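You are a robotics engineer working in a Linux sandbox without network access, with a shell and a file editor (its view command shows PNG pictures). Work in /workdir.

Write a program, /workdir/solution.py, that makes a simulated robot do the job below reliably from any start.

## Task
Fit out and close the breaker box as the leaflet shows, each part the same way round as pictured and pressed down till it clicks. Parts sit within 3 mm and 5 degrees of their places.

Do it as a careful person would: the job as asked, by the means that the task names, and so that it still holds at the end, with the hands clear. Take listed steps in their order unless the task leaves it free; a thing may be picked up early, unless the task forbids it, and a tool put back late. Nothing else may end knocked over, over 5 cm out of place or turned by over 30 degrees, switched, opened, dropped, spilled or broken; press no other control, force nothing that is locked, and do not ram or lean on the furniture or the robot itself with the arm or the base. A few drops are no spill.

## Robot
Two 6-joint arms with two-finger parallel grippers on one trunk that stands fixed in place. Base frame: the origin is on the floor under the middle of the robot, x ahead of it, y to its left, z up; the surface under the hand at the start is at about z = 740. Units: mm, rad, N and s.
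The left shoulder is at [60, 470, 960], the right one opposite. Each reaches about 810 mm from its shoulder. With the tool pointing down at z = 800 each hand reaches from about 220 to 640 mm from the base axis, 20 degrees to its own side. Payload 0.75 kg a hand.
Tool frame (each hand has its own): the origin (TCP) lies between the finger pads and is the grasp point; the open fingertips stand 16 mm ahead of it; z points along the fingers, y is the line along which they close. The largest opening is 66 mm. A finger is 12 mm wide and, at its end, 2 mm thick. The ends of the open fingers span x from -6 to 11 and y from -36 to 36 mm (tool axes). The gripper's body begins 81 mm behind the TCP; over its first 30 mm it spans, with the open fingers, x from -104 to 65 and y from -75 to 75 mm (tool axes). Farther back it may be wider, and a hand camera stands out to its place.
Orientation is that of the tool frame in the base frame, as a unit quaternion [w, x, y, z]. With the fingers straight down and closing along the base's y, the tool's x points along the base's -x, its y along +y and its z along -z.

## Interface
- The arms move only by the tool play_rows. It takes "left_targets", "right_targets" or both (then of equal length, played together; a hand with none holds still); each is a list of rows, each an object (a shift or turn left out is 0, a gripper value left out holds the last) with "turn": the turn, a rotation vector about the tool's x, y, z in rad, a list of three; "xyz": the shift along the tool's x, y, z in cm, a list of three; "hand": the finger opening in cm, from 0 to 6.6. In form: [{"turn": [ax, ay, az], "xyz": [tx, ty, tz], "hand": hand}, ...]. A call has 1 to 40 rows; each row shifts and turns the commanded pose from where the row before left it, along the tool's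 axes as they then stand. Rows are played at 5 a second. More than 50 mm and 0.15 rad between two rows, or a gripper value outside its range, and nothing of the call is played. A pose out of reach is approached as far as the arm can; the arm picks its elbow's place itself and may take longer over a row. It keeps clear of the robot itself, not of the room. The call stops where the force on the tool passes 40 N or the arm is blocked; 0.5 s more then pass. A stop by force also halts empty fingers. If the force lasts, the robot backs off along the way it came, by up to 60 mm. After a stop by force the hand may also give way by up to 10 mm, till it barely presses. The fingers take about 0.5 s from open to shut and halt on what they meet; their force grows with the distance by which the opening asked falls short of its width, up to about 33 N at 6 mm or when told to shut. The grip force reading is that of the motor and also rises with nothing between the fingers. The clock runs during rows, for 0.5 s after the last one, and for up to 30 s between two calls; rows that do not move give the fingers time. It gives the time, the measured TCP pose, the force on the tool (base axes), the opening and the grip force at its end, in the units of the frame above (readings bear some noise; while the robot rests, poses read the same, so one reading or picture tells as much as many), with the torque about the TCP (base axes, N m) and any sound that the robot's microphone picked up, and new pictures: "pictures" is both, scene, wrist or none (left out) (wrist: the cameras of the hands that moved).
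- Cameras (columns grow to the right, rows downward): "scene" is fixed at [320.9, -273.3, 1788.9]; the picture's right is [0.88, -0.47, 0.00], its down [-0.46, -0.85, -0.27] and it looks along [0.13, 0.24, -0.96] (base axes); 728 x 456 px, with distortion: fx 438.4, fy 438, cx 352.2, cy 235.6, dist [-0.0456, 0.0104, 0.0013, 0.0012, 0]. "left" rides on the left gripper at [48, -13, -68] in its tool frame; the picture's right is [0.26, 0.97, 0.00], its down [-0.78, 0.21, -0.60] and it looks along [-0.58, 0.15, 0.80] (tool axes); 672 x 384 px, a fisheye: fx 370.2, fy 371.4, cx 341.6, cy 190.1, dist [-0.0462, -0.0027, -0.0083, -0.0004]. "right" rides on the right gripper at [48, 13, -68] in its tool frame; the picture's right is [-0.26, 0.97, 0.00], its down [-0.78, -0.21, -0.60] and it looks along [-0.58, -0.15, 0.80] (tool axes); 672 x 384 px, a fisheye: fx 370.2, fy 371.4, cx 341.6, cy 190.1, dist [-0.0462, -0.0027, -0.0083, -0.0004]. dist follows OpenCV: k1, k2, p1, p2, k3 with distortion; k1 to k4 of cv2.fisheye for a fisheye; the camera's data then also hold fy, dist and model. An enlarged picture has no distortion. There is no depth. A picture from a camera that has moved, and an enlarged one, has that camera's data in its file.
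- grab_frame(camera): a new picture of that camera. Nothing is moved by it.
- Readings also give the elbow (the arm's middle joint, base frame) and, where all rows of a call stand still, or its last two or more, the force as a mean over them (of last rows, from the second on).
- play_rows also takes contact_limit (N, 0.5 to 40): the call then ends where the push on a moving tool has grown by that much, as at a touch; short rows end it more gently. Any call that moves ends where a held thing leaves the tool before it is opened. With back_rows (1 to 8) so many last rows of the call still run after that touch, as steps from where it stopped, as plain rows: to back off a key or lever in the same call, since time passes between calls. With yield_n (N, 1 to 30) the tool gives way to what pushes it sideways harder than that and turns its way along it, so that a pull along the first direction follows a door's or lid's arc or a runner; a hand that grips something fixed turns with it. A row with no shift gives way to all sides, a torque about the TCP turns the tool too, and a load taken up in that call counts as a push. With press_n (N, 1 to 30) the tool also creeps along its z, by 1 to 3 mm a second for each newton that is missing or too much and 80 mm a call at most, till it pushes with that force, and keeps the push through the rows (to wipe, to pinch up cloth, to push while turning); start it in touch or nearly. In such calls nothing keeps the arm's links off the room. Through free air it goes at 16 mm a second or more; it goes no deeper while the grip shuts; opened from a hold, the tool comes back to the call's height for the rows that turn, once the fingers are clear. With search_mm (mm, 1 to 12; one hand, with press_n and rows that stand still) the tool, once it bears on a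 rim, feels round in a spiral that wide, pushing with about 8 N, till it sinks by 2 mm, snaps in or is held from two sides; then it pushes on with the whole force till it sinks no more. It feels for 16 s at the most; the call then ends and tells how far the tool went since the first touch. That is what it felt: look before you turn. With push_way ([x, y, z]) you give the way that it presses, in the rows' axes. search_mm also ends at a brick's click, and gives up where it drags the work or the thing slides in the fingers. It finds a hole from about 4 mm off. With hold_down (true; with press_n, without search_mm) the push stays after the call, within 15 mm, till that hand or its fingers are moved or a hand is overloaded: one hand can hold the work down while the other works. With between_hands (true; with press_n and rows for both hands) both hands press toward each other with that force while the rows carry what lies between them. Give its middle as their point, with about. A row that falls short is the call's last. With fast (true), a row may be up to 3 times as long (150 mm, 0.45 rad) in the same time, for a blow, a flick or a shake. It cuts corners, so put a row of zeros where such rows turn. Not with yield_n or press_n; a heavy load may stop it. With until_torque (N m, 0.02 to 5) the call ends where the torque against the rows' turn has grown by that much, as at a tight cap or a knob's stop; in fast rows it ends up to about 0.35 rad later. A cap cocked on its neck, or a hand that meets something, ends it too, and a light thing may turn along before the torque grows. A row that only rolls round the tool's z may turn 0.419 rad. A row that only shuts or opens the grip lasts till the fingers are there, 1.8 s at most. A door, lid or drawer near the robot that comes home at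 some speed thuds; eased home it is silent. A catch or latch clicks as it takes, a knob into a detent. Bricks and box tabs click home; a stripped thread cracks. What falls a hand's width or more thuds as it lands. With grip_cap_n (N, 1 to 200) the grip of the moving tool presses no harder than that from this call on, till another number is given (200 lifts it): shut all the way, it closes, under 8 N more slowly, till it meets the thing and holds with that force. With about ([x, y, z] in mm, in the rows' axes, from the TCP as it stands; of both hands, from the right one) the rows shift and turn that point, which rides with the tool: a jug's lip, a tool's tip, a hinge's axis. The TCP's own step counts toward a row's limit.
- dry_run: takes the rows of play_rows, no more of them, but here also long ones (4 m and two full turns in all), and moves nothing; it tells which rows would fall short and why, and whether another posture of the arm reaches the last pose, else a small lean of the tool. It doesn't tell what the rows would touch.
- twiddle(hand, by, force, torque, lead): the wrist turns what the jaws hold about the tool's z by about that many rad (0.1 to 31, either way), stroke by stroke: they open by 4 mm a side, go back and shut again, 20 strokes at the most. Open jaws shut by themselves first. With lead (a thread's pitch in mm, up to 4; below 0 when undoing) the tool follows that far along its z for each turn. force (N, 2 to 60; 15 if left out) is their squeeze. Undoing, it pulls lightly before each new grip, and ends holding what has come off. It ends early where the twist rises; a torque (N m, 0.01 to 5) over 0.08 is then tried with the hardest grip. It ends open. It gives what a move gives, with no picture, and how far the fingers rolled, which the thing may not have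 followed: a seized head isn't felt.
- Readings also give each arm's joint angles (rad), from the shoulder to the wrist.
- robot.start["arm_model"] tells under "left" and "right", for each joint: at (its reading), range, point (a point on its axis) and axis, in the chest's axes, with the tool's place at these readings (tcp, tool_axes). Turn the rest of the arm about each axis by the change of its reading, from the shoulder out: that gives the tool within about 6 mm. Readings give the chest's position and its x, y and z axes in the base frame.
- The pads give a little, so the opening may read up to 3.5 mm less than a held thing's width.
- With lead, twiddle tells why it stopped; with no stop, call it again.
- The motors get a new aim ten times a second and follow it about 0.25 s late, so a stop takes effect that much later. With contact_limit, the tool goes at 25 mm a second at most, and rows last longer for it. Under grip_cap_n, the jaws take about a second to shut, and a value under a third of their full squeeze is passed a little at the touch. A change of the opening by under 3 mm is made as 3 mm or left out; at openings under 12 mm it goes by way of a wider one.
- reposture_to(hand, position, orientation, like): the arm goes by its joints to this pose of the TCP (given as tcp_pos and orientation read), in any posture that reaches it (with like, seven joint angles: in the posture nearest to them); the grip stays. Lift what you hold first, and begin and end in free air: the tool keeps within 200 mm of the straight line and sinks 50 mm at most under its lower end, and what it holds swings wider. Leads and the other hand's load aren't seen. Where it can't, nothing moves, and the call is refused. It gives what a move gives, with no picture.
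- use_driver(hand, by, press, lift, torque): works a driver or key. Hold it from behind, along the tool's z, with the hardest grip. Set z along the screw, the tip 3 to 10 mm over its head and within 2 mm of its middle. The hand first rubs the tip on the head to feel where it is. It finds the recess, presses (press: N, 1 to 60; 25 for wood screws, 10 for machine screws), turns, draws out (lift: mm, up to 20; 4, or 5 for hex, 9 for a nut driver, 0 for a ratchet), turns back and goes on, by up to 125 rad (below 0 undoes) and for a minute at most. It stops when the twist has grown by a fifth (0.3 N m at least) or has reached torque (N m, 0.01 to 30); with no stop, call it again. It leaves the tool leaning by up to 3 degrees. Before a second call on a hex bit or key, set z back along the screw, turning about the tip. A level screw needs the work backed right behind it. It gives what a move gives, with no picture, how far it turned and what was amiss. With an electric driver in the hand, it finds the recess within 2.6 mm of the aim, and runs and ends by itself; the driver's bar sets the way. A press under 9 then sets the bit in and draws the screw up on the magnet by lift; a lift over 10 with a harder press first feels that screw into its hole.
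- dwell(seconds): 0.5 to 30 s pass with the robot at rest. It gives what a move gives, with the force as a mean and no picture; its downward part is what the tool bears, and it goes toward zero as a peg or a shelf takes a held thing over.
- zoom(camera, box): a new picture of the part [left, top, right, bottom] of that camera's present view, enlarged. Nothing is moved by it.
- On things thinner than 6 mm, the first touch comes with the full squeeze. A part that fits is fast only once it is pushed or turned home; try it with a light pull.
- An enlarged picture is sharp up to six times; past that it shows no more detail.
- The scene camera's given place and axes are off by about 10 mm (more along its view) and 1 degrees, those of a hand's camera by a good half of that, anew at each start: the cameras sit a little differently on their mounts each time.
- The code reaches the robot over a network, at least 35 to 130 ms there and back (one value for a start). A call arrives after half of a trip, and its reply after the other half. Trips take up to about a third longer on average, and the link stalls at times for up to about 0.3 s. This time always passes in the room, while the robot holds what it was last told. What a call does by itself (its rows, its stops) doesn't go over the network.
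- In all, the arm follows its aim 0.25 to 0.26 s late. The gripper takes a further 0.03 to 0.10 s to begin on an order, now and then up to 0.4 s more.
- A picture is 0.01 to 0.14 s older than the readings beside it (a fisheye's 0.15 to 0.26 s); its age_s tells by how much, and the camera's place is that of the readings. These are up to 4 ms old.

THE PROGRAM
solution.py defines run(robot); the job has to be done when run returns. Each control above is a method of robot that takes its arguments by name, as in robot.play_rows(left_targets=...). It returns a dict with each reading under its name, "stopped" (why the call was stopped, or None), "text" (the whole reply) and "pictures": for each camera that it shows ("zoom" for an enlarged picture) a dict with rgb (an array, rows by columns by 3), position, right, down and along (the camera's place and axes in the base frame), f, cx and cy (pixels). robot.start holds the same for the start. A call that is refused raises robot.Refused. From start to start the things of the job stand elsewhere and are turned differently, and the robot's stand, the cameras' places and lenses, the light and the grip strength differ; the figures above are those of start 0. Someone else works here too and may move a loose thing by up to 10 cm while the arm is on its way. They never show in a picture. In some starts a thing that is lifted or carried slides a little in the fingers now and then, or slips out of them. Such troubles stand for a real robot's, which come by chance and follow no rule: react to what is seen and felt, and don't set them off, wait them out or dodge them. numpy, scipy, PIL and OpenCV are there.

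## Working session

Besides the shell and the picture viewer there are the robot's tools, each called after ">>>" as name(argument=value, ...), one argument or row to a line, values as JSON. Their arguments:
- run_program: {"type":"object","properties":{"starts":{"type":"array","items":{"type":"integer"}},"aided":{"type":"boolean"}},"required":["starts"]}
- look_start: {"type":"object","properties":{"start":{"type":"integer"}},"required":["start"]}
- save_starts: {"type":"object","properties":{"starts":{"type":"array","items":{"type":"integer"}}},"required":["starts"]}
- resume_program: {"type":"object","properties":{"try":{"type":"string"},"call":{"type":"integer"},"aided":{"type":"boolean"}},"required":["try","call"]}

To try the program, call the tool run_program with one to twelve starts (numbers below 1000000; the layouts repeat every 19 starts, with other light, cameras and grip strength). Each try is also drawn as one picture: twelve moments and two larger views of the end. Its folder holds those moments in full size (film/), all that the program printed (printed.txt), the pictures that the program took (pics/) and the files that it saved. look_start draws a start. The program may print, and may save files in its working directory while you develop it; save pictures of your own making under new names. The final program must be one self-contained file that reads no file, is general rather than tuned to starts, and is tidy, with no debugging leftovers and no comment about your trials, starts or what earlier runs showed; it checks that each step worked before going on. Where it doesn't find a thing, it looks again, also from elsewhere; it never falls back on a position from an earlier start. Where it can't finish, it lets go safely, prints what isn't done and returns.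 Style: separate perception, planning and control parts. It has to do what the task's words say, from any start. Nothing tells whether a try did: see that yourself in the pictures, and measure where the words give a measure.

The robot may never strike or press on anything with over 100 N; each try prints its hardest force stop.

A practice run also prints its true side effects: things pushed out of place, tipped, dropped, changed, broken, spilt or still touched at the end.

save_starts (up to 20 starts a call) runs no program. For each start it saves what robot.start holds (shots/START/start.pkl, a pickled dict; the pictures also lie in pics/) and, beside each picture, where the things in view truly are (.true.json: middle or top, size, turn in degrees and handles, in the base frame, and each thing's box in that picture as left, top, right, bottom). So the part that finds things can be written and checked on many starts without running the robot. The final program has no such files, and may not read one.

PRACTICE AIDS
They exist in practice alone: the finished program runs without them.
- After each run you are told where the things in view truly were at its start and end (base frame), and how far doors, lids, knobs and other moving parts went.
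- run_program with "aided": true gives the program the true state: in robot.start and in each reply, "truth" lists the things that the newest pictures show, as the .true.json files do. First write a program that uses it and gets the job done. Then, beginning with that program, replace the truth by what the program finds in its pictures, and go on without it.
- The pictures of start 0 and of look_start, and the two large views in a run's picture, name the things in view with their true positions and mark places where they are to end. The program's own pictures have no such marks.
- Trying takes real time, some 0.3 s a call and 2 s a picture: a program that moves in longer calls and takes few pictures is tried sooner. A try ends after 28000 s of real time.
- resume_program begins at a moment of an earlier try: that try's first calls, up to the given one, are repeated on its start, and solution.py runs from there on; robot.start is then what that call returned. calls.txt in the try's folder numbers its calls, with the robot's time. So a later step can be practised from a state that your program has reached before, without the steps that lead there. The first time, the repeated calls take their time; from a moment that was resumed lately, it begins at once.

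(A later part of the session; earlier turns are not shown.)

View /workdir/tmp/m.png

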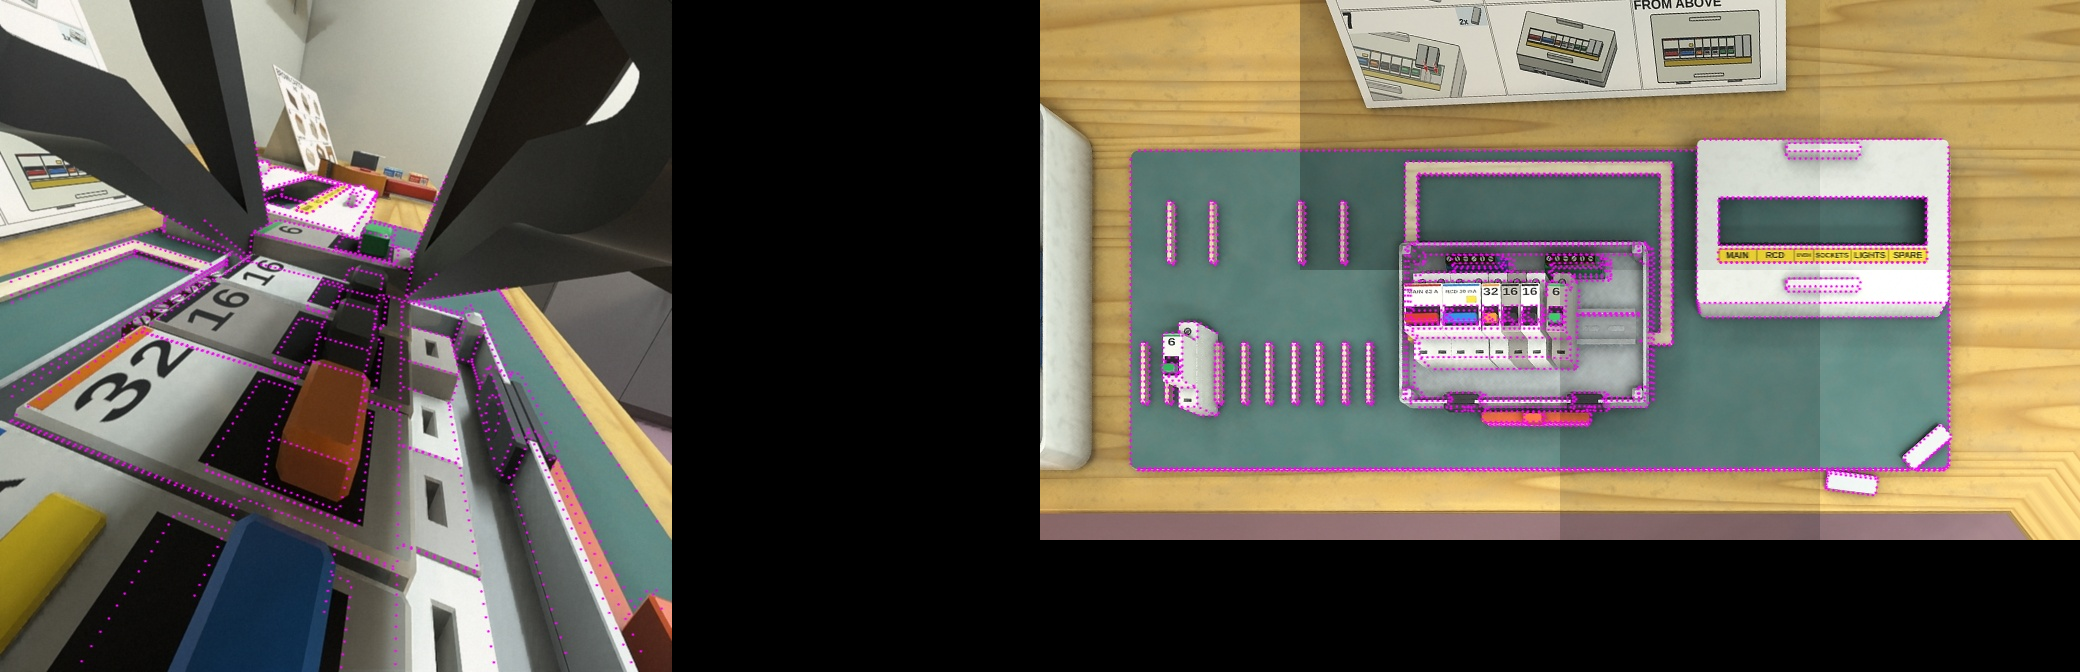

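```bash
cd /workdir && wc -l src/* && cat mk.sh mkdev.sh
```

```text
   101 src/a_geometry.py
   291 src/b_models.py
   128 src/c_kinematics.py
   342 src/d_vision.py
   265 src/e_search.py
   210 src/f_scene.py
   317 src/g_plan.py
   246 src/h_arm.py
   211 src/i_skills.py
   147 src/j_job.py
  2258 total
#!/bin/sh
cat src/[a-y]_*.py > lib.py
#!/bin/sh
./mk.sh; (echo "import os; os.environ['OPENBLAS_NUM_THREADS']='1'"; cat lib.py dev.py; echo "cv2.setNumThreads(1)"; [ -n "$1" ] && echo "RESUME='$1'") > solution.py; python3 -m pyflakes solution.py 2>/dev/null | head; python3 -c "import ast;ast.parse(open('solution.py').read())"
```

```bash
cd /workdir && cat src/h_arm.py src/i_skills.py
```

```text
# ======================================================================================
# Control: one arm
# ======================================================================================

class Setback(Exception):
    """A step did not go as planned."""


class Stopped(Setback):
    """A move was cut short."""


class Arm:
    """Moves an arm by its joints, allowing for their friction and give."""

    GIVE = np.array([4.0, 3.0, 4.0, 20.0, 15.0, 30.0]) / 1000  # rad per N m
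    FRICTION = np.array([[-2.4, -4, -7.3, -1, -3.5, -2], [2.2, 2.8, 6.5, 3.5, 2.5, 2.5]]) / 1000
    SAG = np.array([[0, -66, -29, -150, -80, 0], [0, -16, -30, -150, -70, 0]]) / 1000  # rad per m of lever
    JITTER = np.array([0.6, 2, 3.5, 1.5, 1.5, 4]) / 1000

    def __init__(self, robot, name):
        start = robot.start
        self.robot, self.name = robot, name
        self.side = 1 if name == 'left' else -1
        self.chain = Chain(start['arm_model'][name])
        w, x, y, z = start[name + '_orientation']
        tool = pose(start[name + '_tcp_pos'], Rotation.from_quat([x, y, z, w]).as_matrix())
        self.shoulder = pose(start['chest position'] + self.chain.shoulder)
        self.model = Calibration(self.chain, self.shoulder, inv(tool) @ camera_pose(start['pictures'][name]))
        self.hand = Frame(pose())
        self.camera = Camera(self.model.mount, self.hand)
        self.fingers = [Frame(pose(), self.hand, finger_solids(side)) for side in (-1, 1)]
        self.links = [Frame(pose(), self.hand, gripper_solids())] + [
            Frame(pose(), None, [box(50, 50, (-60, 340), OTHER, traced=False)]) for _ in range(2)]
        self.learnt_lag, self.trim = np.zeros((2, 2, 6))
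        self.correction = (np.zeros(6), np.zeros(6))
        self.clicks, self.pops, self.load = 0, [], None
        self.read(start)
        self.aim = self.home = self.q

    def stand_aside(self):
        """Takes the arm out of the scene camera's way, to the place where it rests from then on."""
        if self.side * self.robot.start['pictures']['scene']['position'][1] < 700:
            tool = leaning_tool([200, 700 * self.side, 1000], 50 * self.side, 0, 0)
        else:
            tool = leaning_tool([100, 220 * self.side, 1000], -80 * self.side, 0, 0)
        self.aim = self.home = self.chain.solve(inv(self.shoulder) @ tool)[0]
        self.sync()

    def anchor(self, robot_pose):
        self.model = Calibration(self.chain, robot_pose @ self.shoulder, self.model.mount)
        self.place_frames()

    @property
    def tool(self):
        return self.hand.local

    def local_error(self, q):
        """What the last picture showed beyond the calibration; it fades as the arm moves on."""
        where, step = self.correction
        return step * np.exp(-((q - where) ** 2).sum() / 0.2 ** 2)

    def place_frames(self):
        self.hand.local = nudged(self.model.forward(self.q), self.local_error(self.q))
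        self.camera.local = self.model.mount
        for side, finger in zip((-1, 1), self.fingers):
            finger.local = pose(Y * side * self.opening / 2)
        _, points, axes = self.model.frames(self.q)
        for link, start, end in zip(self.links[1:], points[1:], points[2:]):
            along = unit(end - start)
            link.local = pose(start, np.c_[np.cross(axes[1], along), axes[1], along])

    def read(self, reply):
        self.q = np.array(reply[self.name + '_joint angles'])[Chain.USED]
        self.opening = reply[self.name + '_gripper_width']
        self.force = np.array(reply.get(self.name + '_mean force', reply[self.name + '_contact_force']))
        self.place_frames()

    def listen(self, sounds):
        """Counts the parts that click home, less those that pop out again."""
        self.clicks += sounds.count('snap') + sounds.count('click') - sounds.count('pop')
        self.pops += [apply(self.tool, TIP)] * sounds.count('pop')

    def joints_for(self, tool):
        q = self.model.solve(tool)[0]
        return self.model.solve(nudged(tool, -self.local_error(q)))[0]

    def jacobian(self, q, point):
        """Motion of a point of the tool (mm) and turn of the tool, for each joint's turn."""
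        tool, points, axes = self.model.frames(q)
        return np.c_[np.cross(axes, apply(tool, point) - points), axes].T

    def lags(self, q):
        """How far the aim leads each joint that turns back (first row) or forth (second row)."""
        tool, points, axes = self.chain.frames(q)
        levers = np.cross(points[3] + 60 * tool[:3, 2] - points, axes)[:, 2] / 1000
        return self.FRICTION + self.SAG * levers + self.learnt_lag + self.trim

    def sync(self):
        """Tells the robot the aim outright, since a sum of many rows drifts."""
        tool = self.shoulder @ self.chain.frames(self.aim)[0]
        orientation = np.roll(Rotation.from_matrix(tool[:3, :3]).as_quat(), 1)
        self.read(self.robot.reposture_to(hand=self.name, position=tool[:3, 3].tolist(), orientation=orientation.tolist(),
                                          like=np.insert(self.aim, 2, 0).tolist()))

    def send(self, aims, opening=None, still=0):
        """Plays a list of joint aims, one to a row where they lie near enough together."""
        rows, last = [], self.chain.frames(self.aim)[0]
        for aim in aims:
            tool = self.chain.frames(aim)[0]
            shift, turn = apart(last, tool)
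            count = int(max(shift / 48, turn / 0.145)) + 1
            way = [between(last, tool, i / count) for i in range(count + 1)]
            rows += [{'xyz': list(step[:3] / 10), 'turn': list(step[3:])} for step in map(difference, way, way[1:])]
            self.aim, last = aim, tool
        rows += [{'xyz': [0, 0, 0]} for _ in range(still)]
        if opening is not None:
            rows[0]['hand'] = float(np.clip(opening, 0, 66)) / 10
        for first in range(0, len(rows), 40):
            reply = self.robot.play_rows(**{self.name + '_targets': rows[first:first + 40]})
            self.read(reply)
            self.listen(str(reply.get('heard')))
            if reply['stopped'] or 'now the measured' in reply['text']:
                self.aim = self.q
                raise Stopped(f"the {self.name} arm was stopped: {reply['stopped']}")

    def follow(self, path, opening=None, still=0, push=None):
        """Leads the joints through the path and tells which way each went last.

        A joint that is to stand still is aimed well within its friction.  push adds a force: (vector, point of the tool).
        """
        aims, last, heading = [], self.q, np.zeros(6)
        low, high = self.lags(self.q)
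        margin = np.minimum((high - low) / 2, 0.009)
        idle = np.clip(self.aim - self.q, low + margin, high - margin)
        for q in path:
            moves = abs(q - last) > 0.0008
            heading, last = np.where(moves, np.sign(q - last), heading), np.where(moves, q, last)
            aims.append(q + np.select([heading < 0, heading > 0], list(self.lags(q)), idle))
            if push is not None:
                aims[-1] += self.GIVE * (push[0] @ self.jacobian(q, push[1])[:3]) / 1000
        self.send(aims, opening, still)
        return np.array([heading < 0, heading > 0])

    def follow_freely(self, path, opening=None, still=0):
        """Follows a path in free air, and learns from where the joints come to rest."""
        before, way = self.q, np.array([[-1], [1]])
        went = self.follow(path, opening, still)
        excess, moved = np.clip(self.aim - self.q - self.lags(self.q), -0.006, 0.006), abs(self.q - before) > 0.002
        self.learnt_lag += 0.08 * went * moved * (excess + self.trim)
        self.trim = np.clip(np.where(moved, 0.3 * (self.trim + went * excess),
                                     self.trim + 0.7 * went * way * np.maximum(way * excess, 0)), -0.009, 0.009)

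    def swing(self, waypoints, opening=None, pace=35):
        """Travels through joint waypoints in free air, easing in and out; pace is in mm a row."""
        path = []
        for a, b in zip([self.q] + list(waypoints), waypoints):
            count = int(max(abs(b - a) * [700, 700, 450, 300, 300, 280]) / pace * 1.3) + 1
            path += [a + (b - a) * (1 - np.cos(np.pi * (i + 1) / count)) / 2 for i in range(count)]
        self.trim *= 0
        self.follow(path, opening, still=1)

    def line(self, goal, pace):
        shift, turn = apart(self.tool, goal)
        count = int(max(shift, 200 * turn) / pace) + 1
        return [self.joints_for(between(self.tool, goal, (i + 1) / count)) for i in range(count)]

    def glide(self, goal, pace=10, opening=None):
        self.trim *= 0
        self.follow(self.line(goal, pace), opening)

    def step_to(self, goal, point, within=(0.8, 0.8, 1.5)):
        """Joint angles that bring a point of the tool near its goal; a joint turns only if that is worth its jitter."""
        scale = np.r_[within, [0.018 * min(within)] * 3]
        error = np.r_[-self.miss(goal, point), rotvec(goal @ inv(self.tool))] / scale
        used = np.array(list(itertools.product((0, 1), repeat=6)))[:, None]
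        slopes = used * self.jacobian(self.q, point) / scale[:, None]
        across = slopes.transpose(0, 2, 1)
        steps = np.linalg.solve(across @ slopes + np.eye(6) / 0.04 ** 2, across @ error[:, None])
        costs = (((slopes @ steps)[..., 0] - error) ** 2).sum(1) + ((slopes * self.JITTER) ** 2).sum((1, 2))
        return self.q + steps[costs.argmin(), :, 0]

    def miss(self, goal, point):
        return apply(self.tool, point) - apply(goal, point)

    def settle(self, goal, point, within=(0.8, 0.8, 1.5), tries=12):
        """Corrects in free air till the point of the tool is where the goal has it."""
        for _ in range(tries):
            if (abs(self.miss(goal, point)) < within).all() and apart(self.tool, goal)[1] < 2 * DEG:
                break
            self.follow_freely([self.step_to(goal, point, np.minimum(within, (1, 1, 2)))])

    def lower(self, goal, point, beyond):
        """Goes down to a pose and a little beyond, in short steps, till something holds the tool up."""
        start = self.miss(goal, point)[2]
        for height in np.linspace(start, -beyond, int(max(start + beyond, 0) / 3) + 2)[1:]:
            self.follow([self.step_to(shifted(goal, height * Z), point)])
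            trace('  lower', height, self.miss(goal, point), self.force)
            if self.miss(goal, point)[2] > height + 4.5:
                break

    def work_in(self, goal, point):
        """Lowers the load into a seat, circling under a light push where it catches.  Returns whether it went in."""
        self.lower(goal, point, 2)
        for radius, force in ((0, 6), (1.5, 6), (2.5, 7), (3.5, 8), (1.5, 10), (3, 11)):
            height = self.miss(goal, point)[2]
            if height < 2:
                break
            offsets = [radius * rot(Z * a)[0] for a in np.arange(9 if radius else 0) * np.pi / 4] + [0 * X]
            self.follow([self.joints_for(shifted(goal, o + (height - 1) * Z)) for o in offsets], push=(-force * Z, point))
            trace('  wiggle', radius, self.miss(goal, point), self.force, self.opening)
            if 4 < self.miss(goal, point)[2] < height - 2:
                self.lower(goal, point, 2)
        return self.miss(goal, point)[2] < 4

    def press(self, goal, point, hardest, clicks):
        """Presses down harder and harder till the count of clicks has passed the given one."""
        for force in np.linspace(10, hardest, round((hardest - 10) / 4) + 1):
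            if self.clicks > clicks:
                break
            target = shifted(goal, (self.miss(goal, point)[2] - 1) * Z)
            try:
                self.follow([self.step_to(target, point)], push=(-force * Z, point), still=1)
            except Stopped:
                break
            trace('  press', force, self.miss(goal, point), self.force, self.opening)
        self.relax()

    def haul(self, goals):
        """Drags what the fingers hold through some poses, pushing as hard as that takes."""
        push = np.zeros(3)
        for goal in goals:
            for _ in range(6):
                self.follow(self.line(goal, 5), push=(push, TIP))
                trace('  haul', push, self.miss(goal, TIP), self.force, self.opening)
                if np.linalg.norm(self.miss(goal, TIP)) < 2:
                    break
                push = np.clip(push - np.clip(0.6 * self.miss(goal, TIP), -4, 4), -15, 15)

    def relax(self):
        self.follow([self.q])

    def grip(self, opening):
        self.send([self.aim], opening, still=3)



# ======================================================================================
# Control: handling things
# ======================================================================================

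class Hands:
    """The skills of the two arms, of which one works at a time while the other rests."""

    def __init__(self, scene):
        self.scene, self.arms = scene, scene.arms

    def look(self, arm, base_doubt=1):
        arm.send([arm.aim])
        view = glance(self.scene, arm, base_doubt)
        if arm.load:
            if arm.opening < 3:
                raise Setback(f'the {arm.load.shape.name} slipped out')
            refit_held(self.scene, arm.load, view)
            trace('  carrying', arm.load, view)
        return view

    def travel(self, arm, goal, opening=None, lowest=30):
        up, down = Room(self.scene.relief()).route(arm, goal, arm.opening if opening is None else opening, lowest)
        if opening is not None and len(up) > 1:
            arm.swing(up[1:])
        arm.swing((up[1:] if opening is None else []) + down[:1] + down, opening)
        trace('travel', arm.name, arm.miss(goal, TIP), 'reach', arm.model.solve(goal)[1])

    def rest(self, working=None):
        for arm in self.arms:
            if arm is not working and abs(arm.q - arm.home).max() > 0.1:
                self.travel(arm, arm.model.forward(arm.home), lowest=150)

    def hover(self, arm, tool, opening=None, least=0):
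        """Brings the hand to a safe height over a pose, and returns that height."""
        self.rest(arm)
        height = max(least, Room(self.scene.relief()).headroom(tool, arm.opening if opening is None else opening, arm.load))
        goal = within_reach(arm, shifted(tool, height * Z), LONGEST_REACH + 4)
        shift, turn = apart(arm.tool, goal)
        if shift < 20 and turn < 12 * DEG:
            arm.glide(goal, opening=opening)
        else:
            self.travel(arm, goal, opening, 150 if abs(arm.q - arm.home).max() < 0.1 else 30)
        return height

    def calibrate(self, arm):
        """Shows the board to the hand's camera from several sides."""
        sights = [((-20, 60, 190), -30, 0, 0), ((0, 20, 130), -45, 25, 60), ((0, 60, 120), -45, 20, -70),
                  ((-40, 250, 150), 0, 0, 0), ((-40, 120, 170), -20, 15, 30), ((0, 150, 150), -30, 25, -30)]
        self.rest(arm)
        for point, bearing, lean, roll in 2 * sights:
            tool = leaning_tool(np.multiply(point, (1, arm.side, 1)), bearing * arm.side, lean, roll * arm.side)
            arm.swing([arm.joints_for(within_reach(arm, tool, 570))])
            view = self.look(arm)
            trace('  calibration', view)
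            if len(arm.model.sightings) >= 4:
                return
        raise Setback(f"the {arm.name} hand's camera does not find the board")

    def close_on(self, arm, tool, width):
        """Goes down to a grasp from above it and shuts the fingers."""
        arm.settle(shifted(tool, arm.miss(tool, TIP)[2] * Z), TIP, (1.5, 1.5, 5), 5)
        arm.glide(shifted(tool, 7 * Z), 5)
        arm.lower(tool, TIP, 0)
        arm.settle(tool, TIP, (1.3, 1.3, 1.5), 5)
        trace('at grasp', arm.miss(tool, TIP), arm.force)
        if np.linalg.norm(arm.miss(tool, TIP)) > 4.5:
            raise Setback('the fingers were held up')
        opening, reached = arm.opening, arm.tool
        arm.grip(0)
        trace('gripped', width, arm.opening, arm.miss(tool, TIP))
        if not -3.5 < arm.opening - width < 2:
            arm.grip(opening)
            raise Setback('the fingers did not take hold as planned')
        return reached

    def approach(self, part, transfer):
        """Goes to a lying part and looks at it from there.  Returns the hold to take it with."""
        scene, hold = self.scene, transfer.take(part.world)
        for _ in range(4):
            if np.isinf(hold.cost):
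                break
            arm, tool = hold.arm, part.world @ hold.grasp
            self.hover(arm, tool, transfer.room.opening(tool, hold.width), 30)
            view = self.look(arm)
            hands = [frame for a in self.arms for frame in a.fingers + a.links]
            if not (part.close_up and scene.relocate(part, [view, View(part.close_up, scene.camera, hands)])
                    or scene.relocate(part, [view])):
                trace('  absent', part, view)
                raise Setback(f'the {part.shape.name} is not where it was')
            part.local = part.shape.nearest(part.local, tool @ inv(hold.grasp))
            hold = transfer.take(part.world, hold)
            trace('  lying', part, view, hold.arm.name, hold.width, hold.cost)
            shift, turn = apart(tool, part.world @ hold.grasp)
            if hold.arm is arm and shift < 15 and turn < 25 * DEG and np.isfinite(hold.cost):
                return hold
        raise Setback(f'there is no hold on the {part.shape.name}')

    def pick(self, part, transfer):
        """Lifts a part.  Returns the hold as it has turned out."""
        arm, grasp, width, cost = self.approach(part, transfer)
        tool = part.world @ grasp
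        opening = transfer.room.opening(tool, width)
        if abs(opening - arm.opening) > 3 or apart(arm.tool, tool)[1] > 4 * DEG:
            self.hover(arm, tool, opening)
        reached = self.close_on(arm, tool, width)
        slack = difference(tool @ pose(TIP), reached @ pose(TIP)) * (1, 0, 1, 0, 1, 0)
        part.parent, part.local = arm.hand, pose(TIP) @ inv(nudged(grasp @ pose(TIP), slack))
        arm.load, part.close_up, part.gripped = part, None, part.local
        arm.glide(shifted(arm.tool, 30 * Z), 6)
        before = part.local  # DEV
        self.look(arm)
        trace('  shift in hand', difference(inv(before) @ pose(TIP), inv(part.local) @ pose(TIP)) / np.r_[1, 1, 1, DEG, DEG, DEG])
        shift, turn = apart(grasp @ pose(TIP), inv(part.local) @ pose(TIP))
        return Hold(arm, grasp if shift < 3 and turn < 5 * DEG else inv(part.local), width, cost)

    def let_go(self, arm, part):
        """Opens the fingers round a part and lifts them clear."""
        arm.grip(Room(self.scene.relief(part)).opening(arm.tool, arm.opening + 1))
        if part.parent is arm.hand:
            part.attach(None)
        arm.load = None
        self.withdraw(arm)

    def withdraw(self, arm):
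        height = Room(self.scene.relief()).headroom(arm.tool, arm.opening, arm.load)
        arm.glide(within_reach(arm, shifted(arm.tool, height * Z), LONGEST_REACH + 4), 8)

    def line_up(self, arm, place, offset, within):
        """Holds the load at an offset from a place (a frame), as seen by the hand's camera."""
        for _ in range(3):
            goal = shifted(place.world, offset) @ inv(arm.load.local)
            arm.settle(goal, arm.load.local[:3, 3], np.maximum(within, (2, 2, 3)), 4)
            self.look(arm)
            before, goal = goal, shifted(place.world, offset) @ inv(arm.load.local)
            if apart(before, goal)[0] < 3:
                break
        if not np.isfinite(posture_costs(arm, place.world @ inv(arm.load.local), 0.3)):
            raise Setback(f'the {arm.load.shape.name} has turned in the fingers')
        arm.settle(goal, arm.load.local[:3, 3], within, 8)
        trace('lined up', arm.miss(goal, arm.load.local[:3, 3]))

    def set_down(self, arm, place):
        part = arm.load
        height = self.hover(arm, place @ inv(part.local))
        self.line_up(arm, Frame(place), height * Z, (0.6, 0.6, 3) if part.shape is BUSBAR else (2, 2, 4))
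        goal, point = place @ inv(part.local), apply(part.local, part.shape.middle)
        if part.shape is BUSBAR:
            arm.work_in(goal, point)
        else:
            arm.lower(goal, point, 1.5)
        arm.relax()
        self.let_go(arm, part)
        part.local = shifted(place, (part.middle - apply(place, part.shape.middle)) * (1, 1, 0))

    def insert(self, arm, seat):
        """Puts the load into its seat (a frame in the base), presses it and lets go."""
        part, clicks = arm.load, arm.clicks
        lead = np.array(LEAD_INS.get(part.shape, MODULE_LEAD_IN))
        aside = lead * (1, 1, 0)
        height = self.hover(arm, shifted(seat.world, aside) @ inv(part.local))
        if height > lead[2] + 20:
            self.line_up(arm, seat, aside + height * Z, (1.5, 1.5, 5))
        arm.glide(shifted(seat.world, lead + 3 * Z) @ inv(part.local), 8)
        for _ in range(3):
            self.line_up(arm, seat, lead[2] * Z + 0.2 * aside, (0.8, 0.8, 2.5))
            goal, point = seat.world @ inv(part.local), part.local[:3, 3]
            if arm.work_in(goal, point) or arm.clicks > clicks:
                break
            arm.relax()
            arm.glide(shifted(goal, (lead[2] + 3) * Z), 5)
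        else:
            raise Setback(f'the {part.shape.name} does not go into its seat')
        arm.press(goal, point, {COVER: 10, PLATE: 22}.get(part.shape, 30), clicks)
        self.let_go(arm, part)
        part.local = seat.world

    def press_home(self, part, spot):
        """Presses on a spot of a seated part with the fingertips, where they can get at it."""
        arm, tool, _, cost = plan_touch(self.scene, apply(part.world, spot))
        if np.isfinite(cost):
            height, clicks = self.hover(arm, tool, 0), arm.clicks
            self.look(arm)
            arm.settle(shifted(tool, height * Z), TIP, (1, 1, 4), 6)
            arm.lower(tool, TIP, 7)
            arm.press(tool, TIP, 33, clicks)
            self.withdraw(arm)

    def drag_base(self, station):
        """Takes the base by its front, raises that over the nest's rim and slides it to a station."""
        scene, base = self.scene, self.scene.base
        handle = next((p for p in scene.parts if p.shape is COVER and p.parent is base), base)
        arm, grasp, width, cost = plan_base_hold(scene, handle, station)
        if np.isinf(cost):
            raise Setback('there is no hold on the base')
        self.hover(arm, handle.world @ grasp, width + 14, 40)
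        self.look(arm)
        self.close_on(arm, handle.world @ grasp, width)
        grasp = inv(base.local) @ handle.world @ grasp
        grasp = shifted(grasp, arm.miss(base.local @ grasp, TIP) * (0, 1, 1))
        goal = shifted(station, 1.5 * X)
        try:
            arm.haul(np.array([tipped(base.local, 7), tipped(goal, 7), goal]) @ grasp)
        finally:
            base.local = shifted(station, arm.miss(station @ grasp, TIP) * X)
        arm.relax()
        arm.grip(width + 12)
        arm.glide(within_reach(arm, shifted(arm.tool, 60 * Z)), 8)
        view = self.look(arm, 3)
        trace('  dragged', base, view)
```

```bash
cd /workdir && cat src/j_job.py
```

```text
# ======================================================================================
# The job
# ======================================================================================

class Job:
    """Works through the leaflet, and picks up the thread again after a setback."""

    ATTEMPTS = 6

    def __init__(self, robot):
        self.robot, self.scene = robot, Scene(robot)
        self.hands = Hands(self.scene)
        self.open_lines, self.handled, self.tried = list(LEAFLET), set(), set()

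    def prepare(self):
        scene, arms = self.scene, [Arm(self.robot, name) for name in ('left', 'right')]
        for arm in arms:
            arm.stand_aside()
        if not any(scene.find_board() > 0.2 for _ in range(3)):
            raise Setback('the board is not to be seen')
        for arm in arms:
            arm.anchor(scene.robot_pose)
        scene.arms += arms
        scene.survey()
        for arm in arms:
            self.hands.calibrate(arm)
        self.stations = plan_stations(scene)

    def carry(self, part, transfer):
        """Takes a part, by way of other places if need be, till a hand holds it fit for a goal."""
        self.handled.add(part)
        for _ in range(6):
            hold = self.hands.pick(part, transfer)
            place, final = transfer.put(hold)
            trace('put', final, place[:3, 3], place[2, :3])
            if final:
                return hold.arm, place
            self.hands.set_down(hold.arm, place)
        raise Setback(f'the {part.shape.name} cannot be turned the right way')

    def move_base(self, station):
        scene = self.scene
        for _ in range(3):
            shift, turn = apart(scene.base.local, station)
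            if shift < 2.5 and turn < 0.9 * DEG if station is STATIONS[0] else shift < 7:
                return
            for part in scene.loose():
                if swept_by_base(station, apply(part.world, part.shape.skin)[:, :2], 4).any():
                    room = Room(scene.relief(part))
                    places = room.parking_places(part.shape, ~swept_by_base(station, Relief.places(), 3))
                    self.hands.set_down(*self.carry(part, Transfer(room, scene.arms, part.shape, places, False)))
            self.hands.drag_base(station)
        raise Setback('the base does not go where it should')

    def secure(self, part):
        """Presses on a part, and on any that has popped out, till all have clicked.  Returns whether they have."""
        scene = self.scene
        fitted, pops = [p for p in scene.parts if p.parent is scene.base], [at for arm in scene.arms for at in arm.pops]
        suspects = [part] + sorted(fitted if pops else [], key=lambda p: np.linalg.norm(pops - p.middle, axis=1).min())[:4]
        touches = [(p, spot) for p in suspects + [part] * bool(pops) for spot in PRESS_SPOTS.get(p.shape, MODULE_SPOTS)]
        while sum(arm.clicks for arm in scene.arms) <= len(fitted):
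            if not touches:
                return False
            self.hands.press_home(*touches.pop(0))
        for arm in scene.arms:
            arm.pops = []
        return True

    def fit(self, shape, place):
        scene, goals = self.scene, self.scene.base.local @ pose(place) @ shape.swaps
        if not scene.loose(shape):
            raise Setback(f'no {shape.name} is to be seen')
        transfers = {p: Transfer(Room(scene.relief(p)), scene.arms, shape, goals, True) for p in scene.loose(shape)}
        part = min(transfers, key=lambda p: transfers[p].take(p.world).cost)
        if abs(part.local[2, 2]) < 0.7 and part not in self.tried:
            part.local = min(part.local @ shape.twins, key=lambda placed: transfers[part].take(placed).cost)
        arm, goal = self.carry(part, transfers[part])
        seat = Frame(shape.nearest(pose(place), goal), scene.base)
        self.hands.insert(arm, seat)
        self.tried.add(part)
        if not self.secure(part):
            # A cable entry looks the same upside down, and only the missing click gives that away.
            part.local = min(part.local @ shape.twins, key=lambda placed: placed[2, 2])
            raise Setback(f'the {shape.name} does not click')
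        part.parent, part.local = scene.base, seat.local

    def do_line(self, line):
        if self.scene.strays(self.scene.overview()):
            self.take_stock()
        self.move_base(self.stations[LEAFLET.index(line)])
        self.fit(*line)

    def free_hands(self):
        """Puts down what a hand still holds, opens it and takes it clear."""
        for arm in self.scene.arms:
            part = arm.load
            if part and arm.opening < 3:
                self.scene.parts.remove(part)
                part = arm.load = None
            if abs(arm.q - arm.home).max() < 0.1:
                continue
            arm.relax()
            if not part:
                arm.grip(max(arm.opening + 4, 14))
            self.hands.withdraw(arm)
            if part:
                self.hands.look(arm)
                room, hold = Room(self.scene.relief()), Hold(arm, inv(part.local), arm.opening + 1, 0)
                self.hands.set_down(arm, room.nearest_place(part, hold))

    def take_stock(self):
        self.free_hands()
        self.hands.rest()
        self.scene.survey(self.handled)
        self.handled = set()

    def persist(self, step, *arguments):
        for attempt in range(self.ATTEMPTS):
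            try:
                if attempt:
                    self.take_stock()
                return step(*arguments)
            except (Setback, self.robot.Refused) as setback:
                print('Setback:', setback)
                trace('SETBACK', setback)
        raise Setback('too many setbacks')

    def work(self):
        while self.open_lines:
            trace('=====', self, self.open_lines[0][0].name)
            self.persist(self.do_line, self.open_lines[0])
            self.open_lines.pop(0)
        trace('=====', self, 'nest')
        self.persist(self.move_base, STATIONS[0])
        self.persist(self.hands.rest)


def run(robot):
    job = Job(robot)
    try:
        job.prepare()
        job.work()
        print('The breaker box is fitted out and closed.')
    except (Setback, robot.Refused) as setback:
        print(f'Giving up: {setback}.  Not done:', ', '.join(shape.name for shape, _ in job.open_lines))
```

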